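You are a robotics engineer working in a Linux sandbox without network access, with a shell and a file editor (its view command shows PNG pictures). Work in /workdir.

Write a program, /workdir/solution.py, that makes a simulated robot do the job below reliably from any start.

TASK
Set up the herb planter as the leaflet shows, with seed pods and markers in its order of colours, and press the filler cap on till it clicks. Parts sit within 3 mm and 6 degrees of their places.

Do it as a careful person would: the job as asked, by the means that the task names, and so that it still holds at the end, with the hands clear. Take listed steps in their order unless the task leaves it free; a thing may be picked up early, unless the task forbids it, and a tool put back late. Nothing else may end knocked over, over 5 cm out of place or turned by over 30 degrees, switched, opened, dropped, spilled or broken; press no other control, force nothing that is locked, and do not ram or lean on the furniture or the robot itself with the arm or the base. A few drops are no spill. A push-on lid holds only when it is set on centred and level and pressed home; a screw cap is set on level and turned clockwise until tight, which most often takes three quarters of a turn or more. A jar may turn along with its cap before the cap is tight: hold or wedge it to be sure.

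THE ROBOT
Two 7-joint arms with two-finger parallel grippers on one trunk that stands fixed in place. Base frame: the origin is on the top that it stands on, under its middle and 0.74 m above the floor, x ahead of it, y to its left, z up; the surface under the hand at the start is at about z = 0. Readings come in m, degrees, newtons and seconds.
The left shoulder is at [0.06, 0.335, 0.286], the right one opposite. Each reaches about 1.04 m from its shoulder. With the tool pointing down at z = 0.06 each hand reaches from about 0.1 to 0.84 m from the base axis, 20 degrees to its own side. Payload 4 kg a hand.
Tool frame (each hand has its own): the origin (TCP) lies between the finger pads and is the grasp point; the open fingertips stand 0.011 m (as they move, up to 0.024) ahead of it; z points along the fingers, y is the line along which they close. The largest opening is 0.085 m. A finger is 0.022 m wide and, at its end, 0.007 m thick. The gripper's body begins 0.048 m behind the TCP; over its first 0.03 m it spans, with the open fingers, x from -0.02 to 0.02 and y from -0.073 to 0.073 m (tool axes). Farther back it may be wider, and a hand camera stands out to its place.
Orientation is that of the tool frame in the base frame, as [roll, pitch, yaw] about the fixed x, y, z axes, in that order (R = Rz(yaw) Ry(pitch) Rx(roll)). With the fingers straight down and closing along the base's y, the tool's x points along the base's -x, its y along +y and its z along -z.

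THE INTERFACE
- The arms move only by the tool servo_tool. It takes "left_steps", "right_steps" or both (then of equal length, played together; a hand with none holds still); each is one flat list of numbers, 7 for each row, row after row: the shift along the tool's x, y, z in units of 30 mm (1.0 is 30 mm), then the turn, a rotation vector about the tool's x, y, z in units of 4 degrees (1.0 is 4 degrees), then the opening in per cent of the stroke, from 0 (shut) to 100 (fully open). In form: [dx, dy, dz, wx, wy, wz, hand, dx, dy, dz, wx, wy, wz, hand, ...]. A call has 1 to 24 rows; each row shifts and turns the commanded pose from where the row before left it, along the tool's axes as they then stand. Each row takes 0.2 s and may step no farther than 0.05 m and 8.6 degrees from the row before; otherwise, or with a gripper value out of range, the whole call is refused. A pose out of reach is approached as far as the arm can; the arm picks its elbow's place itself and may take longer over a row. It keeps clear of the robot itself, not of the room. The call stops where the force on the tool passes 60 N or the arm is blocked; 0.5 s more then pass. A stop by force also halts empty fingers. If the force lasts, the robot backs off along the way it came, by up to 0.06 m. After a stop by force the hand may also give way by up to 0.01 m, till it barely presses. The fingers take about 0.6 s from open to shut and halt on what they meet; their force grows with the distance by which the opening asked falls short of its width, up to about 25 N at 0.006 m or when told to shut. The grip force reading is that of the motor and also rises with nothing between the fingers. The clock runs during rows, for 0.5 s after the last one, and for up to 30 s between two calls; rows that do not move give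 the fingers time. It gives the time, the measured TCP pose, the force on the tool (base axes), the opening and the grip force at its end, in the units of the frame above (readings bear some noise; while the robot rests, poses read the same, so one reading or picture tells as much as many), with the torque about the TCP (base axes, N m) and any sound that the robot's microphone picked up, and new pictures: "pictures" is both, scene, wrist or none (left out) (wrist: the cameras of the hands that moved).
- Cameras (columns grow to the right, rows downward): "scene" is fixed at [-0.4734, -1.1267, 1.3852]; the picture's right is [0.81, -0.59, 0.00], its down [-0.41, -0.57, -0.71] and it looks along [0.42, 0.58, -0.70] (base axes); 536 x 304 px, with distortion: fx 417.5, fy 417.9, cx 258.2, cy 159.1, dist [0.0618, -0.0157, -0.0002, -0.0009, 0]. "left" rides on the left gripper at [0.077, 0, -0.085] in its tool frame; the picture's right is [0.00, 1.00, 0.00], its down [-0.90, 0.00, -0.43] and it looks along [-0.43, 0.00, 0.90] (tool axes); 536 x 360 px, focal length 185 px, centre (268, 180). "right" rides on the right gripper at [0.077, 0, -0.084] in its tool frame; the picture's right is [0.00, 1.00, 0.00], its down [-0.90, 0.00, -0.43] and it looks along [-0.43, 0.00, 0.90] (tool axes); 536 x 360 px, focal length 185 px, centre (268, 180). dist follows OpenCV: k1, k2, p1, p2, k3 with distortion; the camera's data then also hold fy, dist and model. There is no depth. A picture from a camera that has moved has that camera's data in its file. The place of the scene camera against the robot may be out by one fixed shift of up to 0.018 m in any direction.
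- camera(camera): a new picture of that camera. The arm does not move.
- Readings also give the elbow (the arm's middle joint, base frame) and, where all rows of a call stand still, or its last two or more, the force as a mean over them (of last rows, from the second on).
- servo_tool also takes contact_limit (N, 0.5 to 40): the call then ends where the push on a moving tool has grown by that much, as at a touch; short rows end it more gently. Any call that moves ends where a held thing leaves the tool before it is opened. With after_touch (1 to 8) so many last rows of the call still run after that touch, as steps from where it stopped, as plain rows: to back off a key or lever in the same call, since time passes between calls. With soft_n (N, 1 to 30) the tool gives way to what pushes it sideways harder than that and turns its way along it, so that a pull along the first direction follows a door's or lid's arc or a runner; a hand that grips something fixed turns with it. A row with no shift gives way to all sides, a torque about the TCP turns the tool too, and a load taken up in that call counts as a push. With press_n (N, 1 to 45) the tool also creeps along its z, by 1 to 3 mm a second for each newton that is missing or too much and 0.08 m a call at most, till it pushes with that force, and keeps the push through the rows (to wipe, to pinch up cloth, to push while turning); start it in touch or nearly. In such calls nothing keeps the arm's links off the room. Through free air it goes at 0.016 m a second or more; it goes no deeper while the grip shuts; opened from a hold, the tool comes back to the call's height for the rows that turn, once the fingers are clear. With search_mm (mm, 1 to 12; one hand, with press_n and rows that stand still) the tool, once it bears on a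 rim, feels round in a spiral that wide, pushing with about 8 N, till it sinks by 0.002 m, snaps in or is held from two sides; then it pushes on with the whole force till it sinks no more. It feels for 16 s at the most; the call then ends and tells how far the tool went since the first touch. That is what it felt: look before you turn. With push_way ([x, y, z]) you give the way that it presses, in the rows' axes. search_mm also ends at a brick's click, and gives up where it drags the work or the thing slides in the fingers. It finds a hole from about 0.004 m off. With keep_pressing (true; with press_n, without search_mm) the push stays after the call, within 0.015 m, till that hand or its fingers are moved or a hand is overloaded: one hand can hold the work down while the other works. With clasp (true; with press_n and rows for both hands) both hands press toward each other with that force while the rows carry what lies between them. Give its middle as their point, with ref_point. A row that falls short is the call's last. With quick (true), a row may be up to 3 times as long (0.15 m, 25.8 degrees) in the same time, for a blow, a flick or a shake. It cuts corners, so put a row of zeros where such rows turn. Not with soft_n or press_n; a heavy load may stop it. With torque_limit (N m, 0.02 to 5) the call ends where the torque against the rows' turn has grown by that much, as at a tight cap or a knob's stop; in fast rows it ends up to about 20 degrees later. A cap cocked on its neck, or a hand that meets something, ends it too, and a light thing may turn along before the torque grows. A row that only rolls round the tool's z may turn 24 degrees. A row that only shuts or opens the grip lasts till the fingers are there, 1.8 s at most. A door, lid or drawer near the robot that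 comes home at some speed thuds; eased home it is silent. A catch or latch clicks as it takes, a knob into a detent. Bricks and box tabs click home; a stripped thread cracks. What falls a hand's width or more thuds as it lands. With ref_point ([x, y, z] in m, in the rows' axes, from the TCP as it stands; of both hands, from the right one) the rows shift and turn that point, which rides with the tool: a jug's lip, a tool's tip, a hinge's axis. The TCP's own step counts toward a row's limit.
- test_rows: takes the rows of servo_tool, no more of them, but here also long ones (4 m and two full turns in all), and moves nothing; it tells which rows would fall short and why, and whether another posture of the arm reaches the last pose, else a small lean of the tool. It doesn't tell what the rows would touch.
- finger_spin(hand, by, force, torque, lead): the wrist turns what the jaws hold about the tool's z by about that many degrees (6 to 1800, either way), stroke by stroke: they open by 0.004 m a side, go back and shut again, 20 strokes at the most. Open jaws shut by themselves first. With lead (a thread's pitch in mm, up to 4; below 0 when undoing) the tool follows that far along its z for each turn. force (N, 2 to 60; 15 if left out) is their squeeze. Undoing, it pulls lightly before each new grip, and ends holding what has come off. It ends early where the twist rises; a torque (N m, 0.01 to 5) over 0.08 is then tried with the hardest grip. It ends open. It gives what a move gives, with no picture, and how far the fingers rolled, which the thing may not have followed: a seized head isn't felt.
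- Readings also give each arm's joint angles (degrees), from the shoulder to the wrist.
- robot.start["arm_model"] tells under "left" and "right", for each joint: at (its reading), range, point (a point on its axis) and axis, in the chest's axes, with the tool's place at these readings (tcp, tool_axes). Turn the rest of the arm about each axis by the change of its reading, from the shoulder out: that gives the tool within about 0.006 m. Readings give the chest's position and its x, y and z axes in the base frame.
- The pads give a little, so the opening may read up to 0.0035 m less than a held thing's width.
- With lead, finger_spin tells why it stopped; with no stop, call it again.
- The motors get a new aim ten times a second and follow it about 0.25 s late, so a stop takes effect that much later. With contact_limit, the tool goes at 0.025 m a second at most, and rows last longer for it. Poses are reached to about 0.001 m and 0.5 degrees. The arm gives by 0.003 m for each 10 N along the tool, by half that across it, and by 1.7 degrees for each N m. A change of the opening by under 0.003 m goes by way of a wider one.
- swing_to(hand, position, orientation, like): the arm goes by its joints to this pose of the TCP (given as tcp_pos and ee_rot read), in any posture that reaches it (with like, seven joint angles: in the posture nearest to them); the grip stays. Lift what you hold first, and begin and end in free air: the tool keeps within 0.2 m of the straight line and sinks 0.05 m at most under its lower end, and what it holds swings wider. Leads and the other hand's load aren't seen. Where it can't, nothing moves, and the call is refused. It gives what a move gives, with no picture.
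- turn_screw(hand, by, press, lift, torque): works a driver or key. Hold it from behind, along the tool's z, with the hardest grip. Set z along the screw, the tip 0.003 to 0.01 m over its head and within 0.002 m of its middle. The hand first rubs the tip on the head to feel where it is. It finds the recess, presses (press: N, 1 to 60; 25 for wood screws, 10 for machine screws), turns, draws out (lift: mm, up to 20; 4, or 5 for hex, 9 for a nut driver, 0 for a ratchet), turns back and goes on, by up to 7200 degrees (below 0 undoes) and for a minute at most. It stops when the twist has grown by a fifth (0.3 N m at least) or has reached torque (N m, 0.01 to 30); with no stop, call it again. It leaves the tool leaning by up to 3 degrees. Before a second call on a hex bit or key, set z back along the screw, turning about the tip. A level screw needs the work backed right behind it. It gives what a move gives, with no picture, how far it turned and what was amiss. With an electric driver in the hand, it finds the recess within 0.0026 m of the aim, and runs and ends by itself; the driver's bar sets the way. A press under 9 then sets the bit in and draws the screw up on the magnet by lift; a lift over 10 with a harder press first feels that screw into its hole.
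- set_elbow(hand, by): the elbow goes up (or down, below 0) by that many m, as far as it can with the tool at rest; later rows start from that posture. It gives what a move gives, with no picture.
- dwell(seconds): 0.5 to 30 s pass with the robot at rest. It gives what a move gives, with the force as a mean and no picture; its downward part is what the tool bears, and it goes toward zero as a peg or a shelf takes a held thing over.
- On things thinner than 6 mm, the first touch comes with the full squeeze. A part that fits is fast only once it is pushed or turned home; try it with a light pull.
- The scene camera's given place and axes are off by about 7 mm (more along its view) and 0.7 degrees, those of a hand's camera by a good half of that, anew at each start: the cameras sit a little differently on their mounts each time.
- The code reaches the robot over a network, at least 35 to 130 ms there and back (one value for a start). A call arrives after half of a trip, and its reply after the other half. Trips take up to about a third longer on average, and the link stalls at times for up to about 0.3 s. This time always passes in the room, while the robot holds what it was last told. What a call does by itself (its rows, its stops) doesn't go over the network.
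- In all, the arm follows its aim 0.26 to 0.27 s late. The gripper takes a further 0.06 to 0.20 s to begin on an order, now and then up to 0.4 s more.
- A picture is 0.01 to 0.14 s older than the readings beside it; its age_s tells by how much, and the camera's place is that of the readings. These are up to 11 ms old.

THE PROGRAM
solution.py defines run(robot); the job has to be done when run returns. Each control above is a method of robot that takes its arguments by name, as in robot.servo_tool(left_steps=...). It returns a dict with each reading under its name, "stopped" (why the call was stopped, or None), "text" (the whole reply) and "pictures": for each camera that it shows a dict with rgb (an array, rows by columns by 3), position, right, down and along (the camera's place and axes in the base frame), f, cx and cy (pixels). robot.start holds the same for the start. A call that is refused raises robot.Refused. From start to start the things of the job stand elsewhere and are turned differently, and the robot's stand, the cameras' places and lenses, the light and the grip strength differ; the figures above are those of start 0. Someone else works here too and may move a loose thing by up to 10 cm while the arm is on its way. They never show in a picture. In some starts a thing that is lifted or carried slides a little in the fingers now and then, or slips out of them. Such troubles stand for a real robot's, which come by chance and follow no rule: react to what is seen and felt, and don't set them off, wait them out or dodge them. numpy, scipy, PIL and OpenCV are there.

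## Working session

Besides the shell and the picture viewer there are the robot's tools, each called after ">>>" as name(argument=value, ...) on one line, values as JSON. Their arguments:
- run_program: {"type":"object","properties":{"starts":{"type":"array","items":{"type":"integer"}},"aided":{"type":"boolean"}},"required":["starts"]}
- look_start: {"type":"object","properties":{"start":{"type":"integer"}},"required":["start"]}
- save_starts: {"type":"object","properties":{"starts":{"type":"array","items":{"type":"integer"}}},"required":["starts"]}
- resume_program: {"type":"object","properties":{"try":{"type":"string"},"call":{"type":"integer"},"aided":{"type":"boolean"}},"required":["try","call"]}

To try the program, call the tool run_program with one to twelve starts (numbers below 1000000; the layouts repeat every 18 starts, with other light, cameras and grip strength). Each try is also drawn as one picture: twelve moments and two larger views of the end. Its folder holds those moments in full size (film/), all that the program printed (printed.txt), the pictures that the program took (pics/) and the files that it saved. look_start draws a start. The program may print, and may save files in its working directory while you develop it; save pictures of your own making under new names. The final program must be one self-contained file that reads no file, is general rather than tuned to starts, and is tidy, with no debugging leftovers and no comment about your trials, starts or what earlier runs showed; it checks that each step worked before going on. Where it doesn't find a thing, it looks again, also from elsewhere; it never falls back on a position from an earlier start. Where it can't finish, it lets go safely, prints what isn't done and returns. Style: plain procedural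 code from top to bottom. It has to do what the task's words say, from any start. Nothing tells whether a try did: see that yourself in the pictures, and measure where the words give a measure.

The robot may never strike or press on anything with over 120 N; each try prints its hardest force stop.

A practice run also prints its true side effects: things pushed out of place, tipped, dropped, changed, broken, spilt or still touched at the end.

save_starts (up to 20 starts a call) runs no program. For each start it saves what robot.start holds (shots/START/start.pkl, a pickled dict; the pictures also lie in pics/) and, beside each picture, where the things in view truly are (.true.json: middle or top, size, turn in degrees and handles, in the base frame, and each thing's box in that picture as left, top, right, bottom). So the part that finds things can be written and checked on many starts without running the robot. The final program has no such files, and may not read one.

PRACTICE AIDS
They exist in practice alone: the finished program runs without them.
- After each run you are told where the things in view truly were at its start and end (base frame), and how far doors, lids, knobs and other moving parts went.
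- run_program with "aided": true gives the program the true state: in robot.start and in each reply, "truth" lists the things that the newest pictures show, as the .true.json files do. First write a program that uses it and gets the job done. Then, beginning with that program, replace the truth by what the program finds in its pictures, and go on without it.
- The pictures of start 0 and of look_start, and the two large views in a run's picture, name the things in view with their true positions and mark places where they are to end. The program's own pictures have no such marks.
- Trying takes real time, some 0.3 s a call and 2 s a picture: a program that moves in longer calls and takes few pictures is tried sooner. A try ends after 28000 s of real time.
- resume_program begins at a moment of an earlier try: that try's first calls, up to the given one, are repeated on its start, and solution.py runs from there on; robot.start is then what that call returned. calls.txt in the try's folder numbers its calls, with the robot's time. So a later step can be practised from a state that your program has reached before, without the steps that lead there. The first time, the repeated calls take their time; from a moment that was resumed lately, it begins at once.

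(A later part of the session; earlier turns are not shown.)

View /workdir/tmp/a.png

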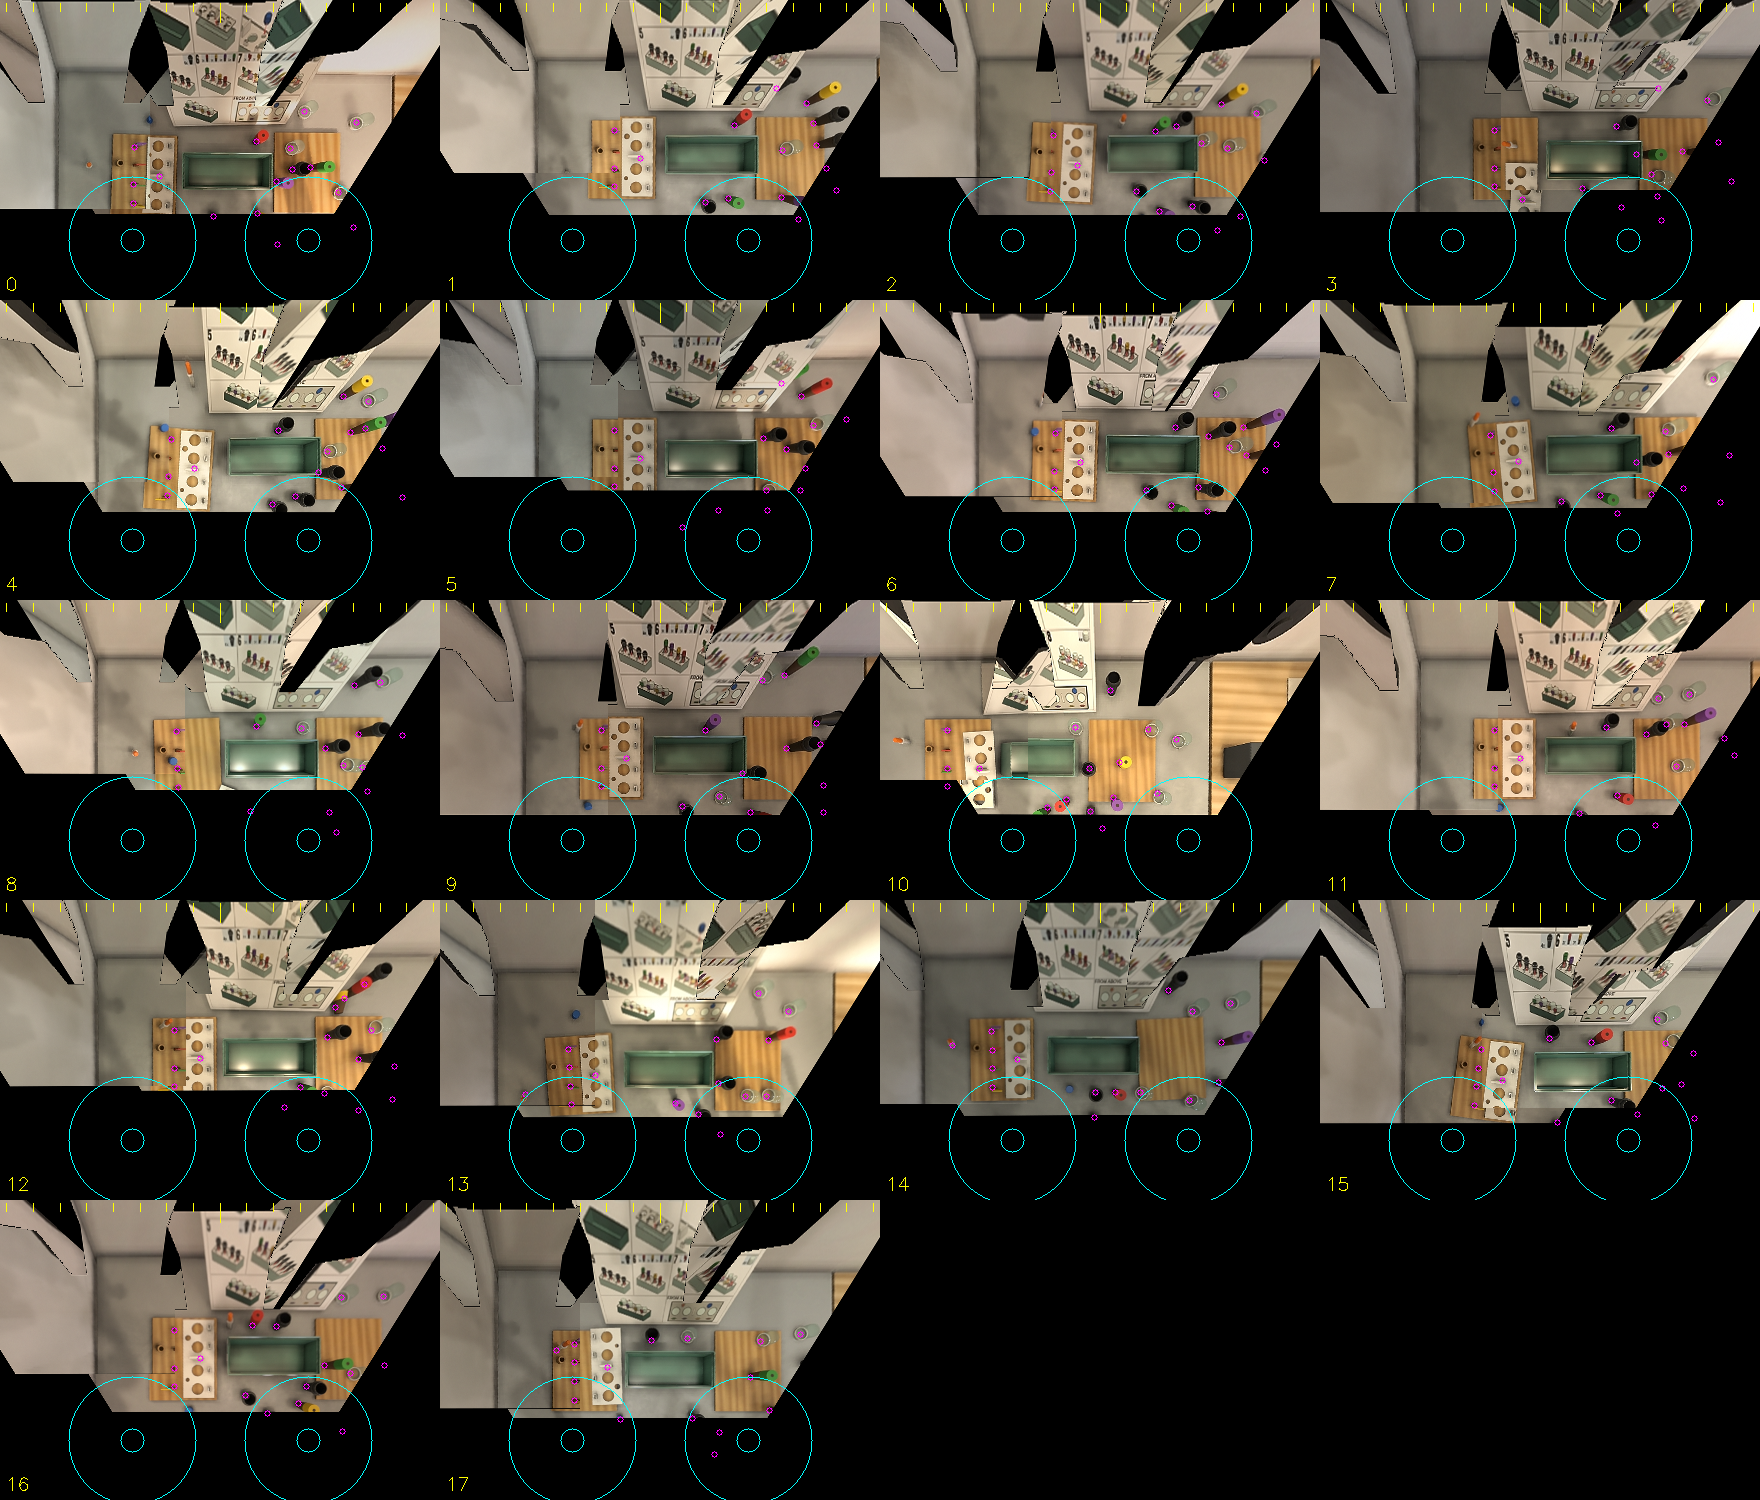

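```bash
cd /workdir
mkdir -p src; cat > src/m0.py <<'E'
import numpy as np, cv2, pickle
from scipy.spatial.transform import Rotation as Rot
from scipy.optimize import least_squares
UP=np.array([0.,0,1]); HANDS=('left','right')
def unit(v): return v/np.maximum(np.linalg.norm(v,axis=-1,keepdims=True),1e-9)
def dot(a,b): return (a*b).sum(-1)
def turn(axis,deg): return Rot.from_rotvec(np.radians(deg)*np.asarray(axis,float)).as_matrix()
def down(yaw,lean=0): return turn(UP,yaw)@np.diag([-1.,1,-1])@turn([0,1,0],-lean)
def tip(w): return 0.011+0.05715*(np.sqrt(1-((w/2-0.0057)/0.05715)**2)-np.cos(0.7))
def pose(w,h):
    r=w['read'];return np.array(r[h+'_tcp_pos'],float),Rot.from_euler('xyz',r[h+'_ee_rot'],degrees=True).as_matrix()
def begin(robot):
    s=robot.start
    w=dict(robot=robot,read=s,arm={},aim={},gap={})
    for h in HANDS:
        m=s['arm_model'][h];P=np.array(m['point'])+s['chest position'];tcp=np.array(m['tcp'])+s['chest position']
        w['arm'][h]=dict(q=np.array(m['at']),P=P,axis=unit(np.array(m['axis'])),tcp=tcp,R=np.array(m['tool_axes']).T,shoulder=np.r_[P[0,:2],P[1,2]],
            upper=np.linalg.norm(P[3]-P[1]),fore=np.linalg.norm(P[5]-P[3]),wrist=np.linalg.norm(tcp-P[5]))
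        w['aim'][h]=pose(w,h);w['gap'][h]=0.085
    return w
def posture(w,h,p,z):
    a=w['arm'][h];W=p-a['wrist']*z;d=np.linalg.norm(W-a['shoulder'],axis=-1)[...,None];u=(W-a['shoulder'])/d
    up=unit(UP-u*u[...,2:]);k=(a['upper']**2-a['fore']**2+d*d)/(2*d)
    E=a['shoulder']+k*u+np.sqrt(np.maximum(a['upper']**2-k*k,0))*up
    f=unit(W-E);out=unit(f-z*dot(f,z)[...,None])
    return dict(W=W,E=E,d=d[...,0],bend=np.degrees(np.arccos(np.clip(dot(f,z),-1,1))),out=out,u=u,up=up,twist=np.degrees(np.arccos(np.clip(dot(np.cross(out,z),np.cross(up,u)),-1,1))))
def roll_of(w,h,p,R):
    z=R[...,2];o=posture(w,h,p,z)['out'];x=-R[...,0]
    return np.degrees(np.arctan2(dot(np.cross(o,x),-z),dot(o,x)))%360
def swivel(w,h):
    p,R=pose(w,h);g=posture(w,h,p,R[:,2]);e=np.array(w['read'][h+'_elbow'])-w['arm'][h]['shoulder']
    return np.degrees(np.arctan2(e@np.cross(g['up'],g['u']),e@g['up']))
def fk(a,q):
    R=np.eye(3);t=np.zeros(3)
    for i in range(7):
        if i==3:E=R@a['P'][3]+t
        Q=turn(a['axis'][i],q[i]-a['q'][i]);t=t+R@(a['P'][i]-Q@a['P'][i]);R=R@Q
    return R@a['tcp']+t,R@a['R'],E
def set_swivel(w,h,deg):
    a=w['arm'][h];p,R=pose(w,h);g=posture(w,h,p,R[:,2]);E=a['shoulder']+turn(g['u'],-deg)@(g['E']-a['shoulder'])
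    q0=np.array(w['read'][h+'_joint angles'])
    def miss(q):
        p1,R1,E1=fk(a,q);return np.r_[p1-p,0.2*Rot.from_matrix(R.T@R1).as_rotvec(),0.1*(E1-E),1e-5*(q-q0)]
    q=least_squares(miss,q0).x
    w['read']=w['robot'].swing_to(hand=h,position=p.tolist(),orientation=w['read'][h+'_ee_rot'],like=q.tolist());w['aim'][h]=pose(w,h)
    print('swing',np.round(q),w['read'][h+'_joint angles'],w['read']['t'],np.round((pose(w,h)[0]-p)*1000,1))
def follow(w,h,poses,**kw):
    p,R=w['aim'][h];rows=[]
    for p1,R1 in poses:
        rows.append([*(R.T@(p1-p)/0.03),*(Rot.from_matrix(R.T@R1).as_rotvec(degrees=True)/4),w['gap'][h]/0.00085]);p,R=p1,R1
    for i in range(0,len(rows),24):
        r=w['read']=w['robot'].servo_tool(**{h+'_steps':[float(x) for row in rows[i:i+24] for x in row]},**kw)
        if r['stopped']:break
    p1,R1=pose(w,h)
    w['aim'][h]=(p1,R1) if r['stopped'] or np.linalg.norm(p1-p)>0.005 else (p,R)
    print(h,r['t'],'n',len(rows),'err',np.round((p1-p)*1000,1),np.round(Rot.from_matrix(R.T@R1).as_rotvec(degrees=True),1),'sw %.0f psi %.0f'%(swivel(w,h),roll_of(w,h,p1,R1)),'q7',r[h+'_joint angles'][6],'F',r[h+'_force'],'w',r[h+'_gripper_width'],'z %.4f'%p1[2],r['stopped'] or '',{k:v for k,v in r.items() if not k.startswith(('left','right','chest')) and k not in('text','t','stopped','pictures','truth')} or '')
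    return r
def line(a,p,R,step=0.045):
    rv=Rot.from_matrix(a[1].T@R).as_rotvec();n=int(max(np.linalg.norm(p-a[0])/step,np.degrees(np.linalg.norm(rv))/8))+1
    return [(a[0]+(p-a[0])*k/n,a[1]@Rot.from_rotvec(rv*k/n).as_matrix()) for k in range(1,n+1)]
def go(w,h,p,R=None,step=0.045,**kw): return follow(w,h,line(w['aim'][h],np.array(p,float),w['aim'][h][1] if R is None else R,step),**kw)
def rest(w,h,n=1,**kw): return follow(w,h,[w['aim'][h]]*n,**kw)
def trim(w,h,p,R):
    for k in range(4):
        p1,R1=pose(w,h);pa,Ra=w['aim'][h]
        print('   trim',np.round((p1-p)*1000,1))
        if np.linalg.norm((p1-p)[:2])<0.0003:break
        follow(w,h,[(pa+(p-p1)*[1,1,0],Ra)])
def travel(w,h,p,R):
    p0,R0=w['aim'][h];p=np.array(p,float);r0=roll_of(w,h,p0,R0);r1=roll_of(w,h,p,R)
    q7=w['read'][h+'_joint angles'][6]
    if r0<60 and q7>60:r0+=360
    if r0>300 and q7<-60:r0-=360
    n=2
    while True:
        t=np.linspace(0,1,n+1)[:,None];P=p0+(p-p0)*t;z=unit(R0[:,2]+(R[:,2]-R0[:,2])*t);o=posture(w,h,P,z)['out'];a=np.radians(r0+(r1-r0)*t)
        x=-(o*np.cos(a)+np.cross(-z,o)*np.sin(a));M=np.stack([x,np.cross(z,x),z],-1)
        if np.linalg.norm(p-p0)/n<0.048 and Rot.from_matrix(M[:-1].transpose(0,2,1)@M[1:]).magnitude().max()<np.radians(8.4):break
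        n+=1
    return follow(w,h,list(zip(P[1:],M[1:])))
def snap(w,h,name):
    r=w['robot'].camera(camera=h)
    pickle.dump({'pic':r['pictures'][h],'r':{k:v for k,v in w['read'].items() if k!='pictures'},'truth':r.get('truth')},open(h[0].upper()+'_'+name+'.pkl','wb'))
E
cat src/m0.py > solution.py; cat >> solution.py <<'E'
TC=np.array([0.3163,-0.023]);TY=-89.86
def D(x,y): return TC+turn(UP,TY)[:2,:2]@[x,y]
def run(robot):
    w=begin(robot)
    def pick(h,xy,ztip,wd,yaw,gap):
        print('PICK',xy);R=down(yaw);p=np.r_[xy,ztip+tip(wd)];w['gap'][h]=gap
        travel(w,h,[*xy,0.17],R)
        if h=='left' and swivel(w,h)>5:set_swivel(w,h,-20)
        go(w,h,p+[0,0,0.03],R);go(w,h,p,R,step=0.01);trim(w,h,p,R)
        w['gap'][h]=0;rest(w,h);go(w,h,p+[0,0,0.02],R,step=0.01);go(w,h,[*xy,0.19],R);rest(w,h,4)
    def put(h,xy,ztip,wd,yaw,clear,name,lim=4):
        print('PUT',name);R=down(yaw);p=np.r_[xy,ztip+tip(wd)]
        travel(w,h,[*xy,0.19],R);go(w,h,p+[0,0,clear+0.015],R);snap(w,h,'over_'+name);go(w,h,p+[0,0,clear],R,step=0.005);trim(w,h,p+[0,0,clear],R)
        go(w,h,w['aim'][h][0]-[0,0,clear+0.008],step=0.003,contact_limit=lim);print('   dz',(pose(w,h)[0]-p)*1000);rest(w,h,4)
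    def release(h,gap,name):
        w['gap'][h]=gap;rest(w,h);p,R=w['aim'][h];go(w,h,p+[0,0,0.03],step=0.01);go(w,h,[*p[:2],0.17]);snap(w,h,'done_'+name)
    travel(w,'right',[0.35,-0.5,0.3],down(-120))
    h='left';print(swivel(w,h))
    travel(w,h,[0.38,0.33,0.25],down(-60))
    p,R=w['aim'][h];print('ROLL');follow(w,h,[(p,R@turn(UP,20*k)) for k in range(1,6)]);follow(w,h,[(p,R@turn(UP,100-20*k)) for k in range(1,6)])
    set_swivel(w,h,-25)
    pick(h,[0.3017,0.2261],0.016,0.008,-91.07,0.035);snap(w,h,'hold_deck')
    put(h,TC,0.069,0.008,-179.86,0.010,'deck');release(h,0.03,'deck')
    pick(h,[0.508,0.266],0.009,0.028,-90,0.05)
    put(h,D(0.075,0.038),0.064+0.003,0.028,-90,0.009,'cap')
    for f in(8,14,20,28):
        r=rest(w,h,6,press_n=f);w['aim'][h]=pose(w,h)
    release(h,0.04,'cap')
    pick(h,[0.336,0.494],0.060,0.014,-90,0.04)
    put(h,D(-0.075,0.040),0.064+0.010,0.014,-90,0.054,'gauge');release(h,0.025,'gauge')
    travel(w,h,[0.45,0.42,0.33],down(-60))
    h='right'
    pick(h,[0.149,0.023],0.050,0.040,0,0.07)
    put(h,D(-0.108,0.004),0.064+0.004,0.040,-90,0.05,'cup');release(h,0.05,'cup')
    pick(h,[0.333,-0.338],0.067,0.035,-90,0.06)
    put(h,D(-0.108,0.004),0.064+0.0155,0.035,-90,0.06,'pod');release(h,0.045,'pod')
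    pick(h,[0.269,0.323],0.035,0.004,-91,0.03);snap(w,h,'hold_marker')
    travel(w,h,[0.36,0.1,0.24],down(0))
    travel(w,'left',[0.40,0.36,0.28],down(-90,25));go(w,'left',[0.36,0.23,0.25],down(-90,45));snap(w,'left','side0')
    travel(w,h,[0.36,0.1,0.24],down(-90));snap(w,'left','side1')
    travel(w,h,[0.36,0.0,0.14],down(0));snap(w,'left','side2')
    travel(w,h,[0.36,0.0,0.2],down(-90))
    go(w,'left',[0.40,0.36,0.28],down(-90,25));travel(w,'left',[0.45,0.42,0.33],down(-60))
    put(h,D(-0.108,-0.039),0.064+0.027,0.004,-89.86,0.017,'marker');release(h,0.012,'marker')
    pick(h,[0.504,-0.511],0.020,0.0475,-90,0.075)
    put(h,D(-0.108,0.004),0.064+0.0225,0.0475,-45,0.028,'dome');release(h,0.054,'dome')
    for i,(yaw,lean,x,y,z) in enumerate([(0,0,0.36,-0.02,0.2),(0,-20,0.40,-0.02,0.17),(0,20,0.32,-0.02,0.2),(-90,0,0.316,-0.1,0.18),(-90,20,0.316,-0.1,0.18),(-90,-20,0.316,-0.1,0.16),(-180,0,0.26,-0.02,0.18),(-180,20,0.3,-0.02,0.18),(-180,-20,0.23,-0.02,0.16)]):
        w['gap'][h]=0.085;travel(w,h,[x,y,z],down(yaw,lean));rest(w,h);snap(w,h,'end%d'%i)
    print('TOUCH');w['gap'][h]=0
    travel(w,h,[*D(0.075,-0.01),0.2],down(-90));go(w,h,[*D(0.075,-0.012),0.1]);go(w,h,[*D(0.075,-0.012),0.08],step=0.002,contact_limit=2);rest(w,h,4);go(w,h,[*D(0.075,-0.012),0.2])
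    travel(w,h,[0.22,-0.03,0.2],down(-90));go(w,h,[0.22,-0.03,0.035]);go(w,h,[0.22,-0.03,0.015],step=0.002,contact_limit=2);rest(w,h,4);go(w,h,[0.22,-0.03,0.2])
E
```

```text
(no output)
```

>>> run_program(starts=[0], aided=true)

```text
start 0: the program crashed; ended at 17 s after 11 calls; force stops 0; side effects: none; picture: runs/008_start0/film.png
truly, at the start (base frame, m): planter deck middle [0.302, 0.226, 0.025], turned -1.0 degrees; pod cup middle [0.108, -0.499, 0.03], turned 29.0 degrees; basil seed pod middle [0.333, -0.338, 0.042], turned 68.0 degrees; sprouting dome middle [0.241, -0.445, 0.028], turned -80.0 degrees; basil marker middle [0.269, 0.323, 0.03], turned -91.0 degrees; pod cup middle [0.046, -0.214, 0.03], turned -127.0 degrees; chive seed pod middle [0.281, -0.21, 0.042], turned 79.0 degrees; sprouting dome middle [0.545, -0.317, 0.02], turned -100.0 degrees; chive marker middle [0.409, 0.32, 0.03], turned -91.0 degrees; pod cup middle [0.149, 0.023, 0.03], turned -122.0 degrees; dill seed pod middle [0.162, -0.141, 0.034], turned 136.0 degrees; sprouting dome middle [0.504, -0.511, 0.02], turned -29.0 degrees; dill marker middle [0.199, 0.324, 0.03], turned -91.0 degrees; pod cup middle [0.327, -0.27, 0.038], turned -96.0 degrees; thyme seed pod middle [0.432, -0.135, 0.034], turned -42.0 degrees; sprouting dome middle [0.405, -0.265, 0.028], turned -116.0 degrees
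truly, at the end (base frame, m): planter deck middle [0.302, 0.226, 0.025], turned -1.0 degrees; pod cup middle [0.108, -0.499, 0.03], turned 29.0 degrees; basil seed pod middle [0.333, -0.338, 0.042], turned 68.0 degrees; sprouting dome middle [0.241, -0.445, 0.028], turned -80.0 degrees; basil marker middle [0.269, 0.323, 0.03], turned -91.0 degrees; pod cup middle [0.046, -0.214, 0.03], turned -127.0 degrees; chive seed pod middle [0.281, -0.21, 0.042], turned 79.0 degrees; sprouting dome middle [0.545, -0.317, 0.02], turned -100.0 degrees; chive marker middle [0.409, 0.32, 0.03], turned -91.0 degrees; pod cup middle [0.149, 0.023, 0.03], turned -122.0 degrees; sprouting dome middle [0.504, -0.511, 0.02], turned -29.0 degrees; dill marker middle [0.199, 0.324, 0.03], turned -91.0 degrees; pod cup middle [0.327, -0.27, 0.038], turned -96.0 degrees; thyme seed pod middle [0.432, -0.135, 0.034], turned -42.0 degrees; sprouting dome middle [0.405, -0.265, 0.028], turned -116.0 degrees; thyme marker middle [0.339, 0.321, 0.03], turned -91.0 degrees
right 4.2 n 17 err [-1.7 -2.1 -1.8] [0.3 0.2 0.1] sw 4 psi 271 q7 95.8 F [-0.2, 0.1, -0.3] w 0.0851 z 0.2982  
-4.875809233925851
left 8.7 n 37 err [  5.1 126.7  46.3] [ 1.000e-01 -4.000e-01 -1.513e+02] sw -101 psi 70 q7 -175.6 F [0.3, 0.5, -0.5] w 0.0851 z 0.2963  
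ROLL
left 10.4 n 5 err [ 0.   0.1 -1.2] [ 0.2 -0.1  0.1] sw -16 psi 330 q7 -133.6 F [-0.8, 0.6, -0.5] w 0.0851 z 0.2951  
left 12.1 n 5 err [ 0.4  0.2 -1.3] [ 0.  -0.6  0.1] sw -100 psi 70 q7 -175.6 F [-0.1, 0.7, -0.1] w 0.0851 z 0.2950  
swing [  44.   18.   85.  103.  -18.   75. -227.] [26.7, 64.2, 129.8, 103.5, -51.9, 116.8, -175.3] 12.9 [-0.4 -0.1 -0.1]
PICK [0.3017, 0.2261]
left 14.2 n 23 err [ 82.4 230.  124.1] [  1.1   0.7 177.3] sw -102 psi 71 q7 -175.1 F [0.8, -0.9, 0.0] w 0.0355 z 0.2941  
left 15.0 n 23 err [ 81.6 230.6 222.7] [  1.1   0.7 176.8] sw -102 psi 71 q7 -175.3 F [-0.1, 0.3, -1.1] w 0.0355 z 0.2931  
left 16.6 n 36 err [ 77.8 231.8 249.5] [  1.1   0.7 175.3] sw -102 psi 72 q7 -175.8 F [0.4, 0.4, -0.4] w 0.0355 z 0.2899  
   trim [ 77.8 231.8 249.5]
Traceback (most recent call last):
  File "solution.py", line 105, in run
    pick(h,[0.3017,0.2261],0.016,0.008,-91.07,0.035);snap(w,h,'hold_deck')
    ~~~~^^^^^^^^^^^^^^^^^^^^^^^^^^^^^^^^^^^^^^^^^^^^
  File "solution.py", line 92, in pick
    go(w,h,p+[0,0,0.03],R);go(w,h,p,R,step=0.01);trim(w,h,p,R)
                                                 ~~~~^^^^^^^^^
  File "solution.py", line 68, in trim
    follow(w,h,[(pa+(p-p1)*[1,1,0],Ra)])
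    ~~~~~~^^^^^^^^^^^^^^^^^^^^^^^^^^^^^^
  File "solution.py", line 52, in follow
    r=w['read']=w['robot'].servo_tool(**{h+'_steps':[float(x) for row in rows[i:i+24] for x in row]},**kw)
                ~~~~~~~~~~~~~~~~~~~~~^^^^^^^^^^^^^^^^^^^^^^^^^^^^^^^^^^^^^^^^^^^^^^^^^^^^^^^^^^^^^^^^^^^^^
Refused: row 1 steps farther than a row can; nothing moved
```

```bash
cd /workdir; cat runs/008_start0/printed.txt | sed 's/the force on the tool changed.*got/CONTACT/; s/\[ */[/g; s/  */ /g; s/^left/L/; s/^right/R/' | cut -c1-200 | head -135
```

```text
R 4.2 n 17 err [-1.7 -2.1 -1.8] [0.3 0.2 0.1] sw 4 psi 271 q7 95.8 F [-0.2, 0.1, -0.3] w 0.0851 z 0.2982 
-4.875809233925851
L 8.7 n 37 err [5.1 126.7 46.3] [1.000e-01 -4.000e-01 -1.513e+02] sw -101 psi 70 q7 -175.6 F [0.3, 0.5, -0.5] w 0.0851 z 0.2963 
ROLL
L 10.4 n 5 err [0. 0.1 -1.2] [0.2 -0.1 0.1] sw -16 psi 330 q7 -133.6 F [-0.8, 0.6, -0.5] w 0.0851 z 0.2951 
L 12.1 n 5 err [0.4 0.2 -1.3] [0. -0.6 0.1] sw -100 psi 70 q7 -175.6 F [-0.1, 0.7, -0.1] w 0.0851 z 0.2950 
swing [44. 18. 85. 103. -18. 75. -227.] [26.7, 64.2, 129.8, 103.5, -51.9, 116.8, -175.3] 12.9 [-0.4 -0.1 -0.1]
PICK [0.3017, 0.2261]
L 14.2 n 23 err [82.4 230. 124.1] [1.1 0.7 177.3] sw -102 psi 71 q7 -175.1 F [0.8, -0.9, 0.0] w 0.0355 z 0.2941 
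L 15.0 n 23 err [81.6 230.6 222.7] [1.1 0.7 176.8] sw -102 psi 71 q7 -175.3 F [-0.1, 0.3, -1.1] w 0.0355 z 0.2931 
L 16.6 n 36 err [77.8 231.8 249.5] [1.1 0.7 175.3] sw -102 psi 72 q7 -175.8 F [0.4, 0.4, -0.4] w 0.0355 z 0.2899 
 trim [77.8 231.8 249.5]
Traceback (most recent call last):
 File "solution.py", line 105, in run
 pick(h,[0.3017,0.2261],0.016,0.008,-91.07,0.035);snap(w,h,'hold_deck')
 ~~~~^^^^^^^^^^^^^^^^^^^^^^^^^^^^^^^^^^^^^^^^^^^^
 File "solution.py", line 92, in pick
 go(w,h,p+[0,0,0.03],R);go(w,h,p,R,step=0.01);trim(w,h,p,R)
 ~~~~^^^^^^^^^
 File "solution.py", line 68, in trim
 follow(w,h,[(pa+(p-p1)*[1,1,0],Ra)])
 ~~~~~~^^^^^^^^^^^^^^^^^^^^^^^^^^^^^^
 File "solution.py", line 52, in follow
 r=w['read']=w['robot'].servo_tool(**{h+'_steps':[float(x) for row in rows[i:i+24] for x in row]},**kw)
 ~~~~~~~~~~~~~~~~~~~~~^^^^^^^^^^^^^^^^^^^^^^^^^^^^^^^^^^^^^^^^^^^^^^^^^^^^^^^^^^^^^^^^^^^^^
Refused: row 1 steps farther than a row can; nothing moved
```

```bash
cd /workdir && ls -la && cat src/m0.py && ls src runs
```

```text
total 76
drwxr-xr-x  8 agent agent 4096 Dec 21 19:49 .
drwxr-xr-x 22 root  root  4096 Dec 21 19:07 ..
-rw-r--r--  1 agent agent 2351 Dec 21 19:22 ba0.py
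-rw-r--r--  1 agent agent 1516 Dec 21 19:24 ba1.py
-rw-r--r--  1 agent agent  834 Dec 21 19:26 crops.py
-rw-r--r--  1 agent agent 2044 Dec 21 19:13 lib0.py
-rw-r--r--  1 agent agent 2046 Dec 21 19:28 lib1.py
-rw-r--r--  1 agent agent  760 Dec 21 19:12 mont.py
drwxr-xr-x  2 agent agent 4096 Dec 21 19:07 pics
drwxr-xr-x  9 agent agent 4096 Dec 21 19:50 runs
drwxr-xr-x 20 agent agent 4096 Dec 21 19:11 shots
-rw-r--r--  1 agent agent 8882 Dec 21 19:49 solution.py
drwxr-xr-x  2 agent agent 4096 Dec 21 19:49 src
drwxr-xr-x  3 agent agent 4096 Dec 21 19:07 start0
drwxr-xr-x  2 agent agent 4096 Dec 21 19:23 tmp
-rw-r--r--  1 agent agent 3742 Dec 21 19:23 v0.py
import numpy as np, cv2, pickle
from scipy.spatial.transform import Rotation as Rot
from scipy.optimize import least_squares
UP=np.array([0.,0,1]); HANDS=('left','right')
def unit(v): return v/np.maximum(np.linalg.norm(v,axis=-1,keepdims=True),1e-9)
def dot(a,b): return (a*b).sum(-1)
def turn(axis,deg): return Rot.from_rotvec(np.radians(deg)*np.asarray(axis,float)).as_matrix()
def down(yaw,lean=0): return turn(UP,yaw)@np.diag([-1.,1,-1])@turn([0,1,0],-lean)
def tip(w): return 0.011+0.05715*(np.sqrt(1-((w/2-0.0057)/0.05715)**2)-np.cos(0.7))
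def pose(w,h):
    r=w['read'];return np.array(r[h+'_tcp_pos'],float),Rot.from_euler('xyz',r[h+'_ee_rot'],degrees=True).as_matrix()
def begin(robot):
    s=robot.start
    w=dict(robot=robot,read=s,arm={},aim={},gap={})
    for h in HANDS:
        m=s['arm_model'][h];P=np.array(m['point'])+s['chest position'];tcp=np.array(m['tcp'])+s['chest position']
        w['arm'][h]=dict(q=np.array(m['at']),P=P,axis=unit(np.array(m['axis'])),tcp=tcp,R=np.array(m['tool_axes']).T,shoulder=np.r_[P[0,:2],P[1,2]],
            upper=np.linalg.norm(P[3]-P[1]),fore=np.linalg.norm(P[5]-P[3]),wrist=np.linalg.norm(tcp-P[5]))
        w['aim'][h]=pose(w,h);w['gap'][h]=0.085
    return w
def posture(w,h,p,z):
    a=w['arm'][h];W=p-a['wrist']*z;d=np.linalg.norm(W-a['shoulder'],axis=-1)[...,None];u=(W-a['shoulder'])/d
    up=unit(UP-u*u[...,2:]);k=(a['upper']**2-a['fore']**2+d*d)/(2*d)
    E=a['shoulder']+k*u+np.sqrt(np.maximum(a['upper']**2-k*k,0))*up
    f=unit(W-E);out=unit(f-z*dot(f,z)[...,None])
    return dict(W=W,E=E,d=d[...,0],bend=np.degrees(np.arccos(np.clip(dot(f,z),-1,1))),out=out,u=u,up=up,twist=np.degrees(np.arccos(np.clip(dot(np.cross(out,z),np.cross(up,u)),-1,1))))
def roll_of(w,h,p,R):
    z=R[...,2];o=posture(w,h,p,z)['out'];x=-R[...,0]
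    return np.degrees(np.arctan2(dot(np.cross(o,x),-z),dot(o,x)))%360
def swivel(w,h):
    p,R=pose(w,h);g=posture(w,h,p,R[:,2]);e=np.array(w['read'][h+'_elbow'])-w['arm'][h]['shoulder']
    return np.degrees(np.arctan2(e@np.cross(g['up'],g['u']),e@g['up']))
def fk(a,q):
    R=np.eye(3);t=np.zeros(3)
    for i in range(7):
        if i==3:E=R@a['P'][3]+t
        Q=turn(a['axis'][i],q[i]-a['q'][i]);t=t+R@(a['P'][i]-Q@a['P'][i]);R=R@Q
    return R@a['tcp']+t,R@a['R'],E
def set_swivel(w,h,deg):
    a=w['arm'][h];p,R=pose(w,h);g=posture(w,h,p,R[:,2]);E=a['shoulder']+turn(g['u'],-deg)@(g['E']-a['shoulder'])
    q0=np.array(w['read'][h+'_joint angles'])
    def miss(q):
        p1,R1,E1=fk(a,q);return np.r_[p1-p,0.2*Rot.from_matrix(R.T@R1).as_rotvec(),0.1*(E1-E),1e-5*(q-q0)]
    q=least_squares(miss,q0).x
    w['read']=w['robot'].swing_to(hand=h,position=p.tolist(),orientation=w['read'][h+'_ee_rot'],like=q.tolist());w['aim'][h]=pose(w,h)
    print('swing',np.round(q),w['read'][h+'_joint angles'],w['read']['t'],np.round((pose(w,h)[0]-p)*1000,1))
def follow(w,h,poses,**kw):
    p,R=w['aim'][h];rows=[]
    for p1,R1 in poses:
        rows.append([*(R.T@(p1-p)/0.03),*(Rot.from_matrix(R.T@R1).as_rotvec(degrees=True)/4),w['gap'][h]/0.00085]);p,R=p1,R1
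    for i in range(0,len(rows),24):
        r=w['read']=w['robot'].servo_tool(**{h+'_steps':[float(x) for row in rows[i:i+24] for x in row]},**kw)
        if r['stopped']:break
    p1,R1=pose(w,h)
    w['aim'][h]=(p1,R1) if r['stopped'] or np.linalg.norm(p1-p)>0.005 else (p,R)
    print(h,r['t'],'n',len(rows),'err',np.round((p1-p)*1000,1),np.round(Rot.from_matrix(R.T@R1).as_rotvec(degrees=True),1),'sw %.0f psi %.0f'%(swivel(w,h),roll_of(w,h,p1,R1)),'q7',r[h+'_joint angles'][6],'F',r[h+'_force'],'w',r[h+'_gripper_width'],'z %.4f'%p1[2],r['stopped'] or '',{k:v for k,v in r.items() if not k.startswith(('left','right','chest')) and k not in('text','t','stopped','pictures','truth')} or '')
    return r
def line(a,p,R,step=0.045):
    rv=Rot.from_matrix(a[1].T@R).as_rotvec();n=int(max(np.linalg.norm(p-a[0])/step,np.degrees(np.linalg.norm(rv))/8))+1
    return [(a[0]+(p-a[0])*k/n,a[1]@Rot.from_rotvec(rv*k/n).as_matrix()) for k in range(1,n+1)]
def go(w,h,p,R=None,step=0.045,**kw): return follow(w,h,line(w['aim'][h],np.array(p,float),w['aim'][h][1] if R is None else R,step),**kw)
def rest(w,h,n=1,**kw): return follow(w,h,[w['aim'][h]]*n,**kw)
def trim(w,h,p,R):
    for k in range(4):
        p1,R1=pose(w,h);pa,Ra=w['aim'][h]
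        print('   trim',np.round((p1-p)*1000,1))
        if np.linalg.norm((p1-p)[:2])<0.0003:break
        follow(w,h,[(pa+(p-p1)*[1,1,0],Ra)])
def travel(w,h,p,R):
    p0,R0=w['aim'][h];p=np.array(p,float);r0=roll_of(w,h,p0,R0);r1=roll_of(w,h,p,R)
    q7=w['read'][h+'_joint angles'][6]
    if r0<60 and q7>60:r0+=360
    if r0>300 and q7<-60:r0-=360
    n=2
    while True:
        t=np.linspace(0,1,n+1)[:,None];P=p0+(p-p0)*t;z=unit(R0[:,2]+(R[:,2]-R0[:,2])*t);o=posture(w,h,P,z)['out'];a=np.radians(r0+(r1-r0)*t)
        x=-(o*np.cos(a)+np.cross(-z,o)*np.sin(a));M=np.stack([x,np.cross(z,x),z],-1)
        if np.linalg.norm(p-p0)/n<0.048 and Rot.from_matrix(M[:-1].transpose(0,2,1)@M[1:]).magnitude().max()<np.radians(8.4):break
        n+=1
    return follow(w,h,list(zip(P[1:],M[1:])))
def snap(w,h,name):
    r=w['robot'].camera(camera=h)
    pickle.dump({'pic':r['pictures'][h],'r':{k:v for k,v in w['read'].items() if k!='pictures'},'truth':r.get('truth')},open(h[0].upper()+'_'+name+'.pkl','wb'))
runs:
002_start1
003_start0
004_start0
005_start0
006_start0
007_start0
008_start0

src:
m0.py
```

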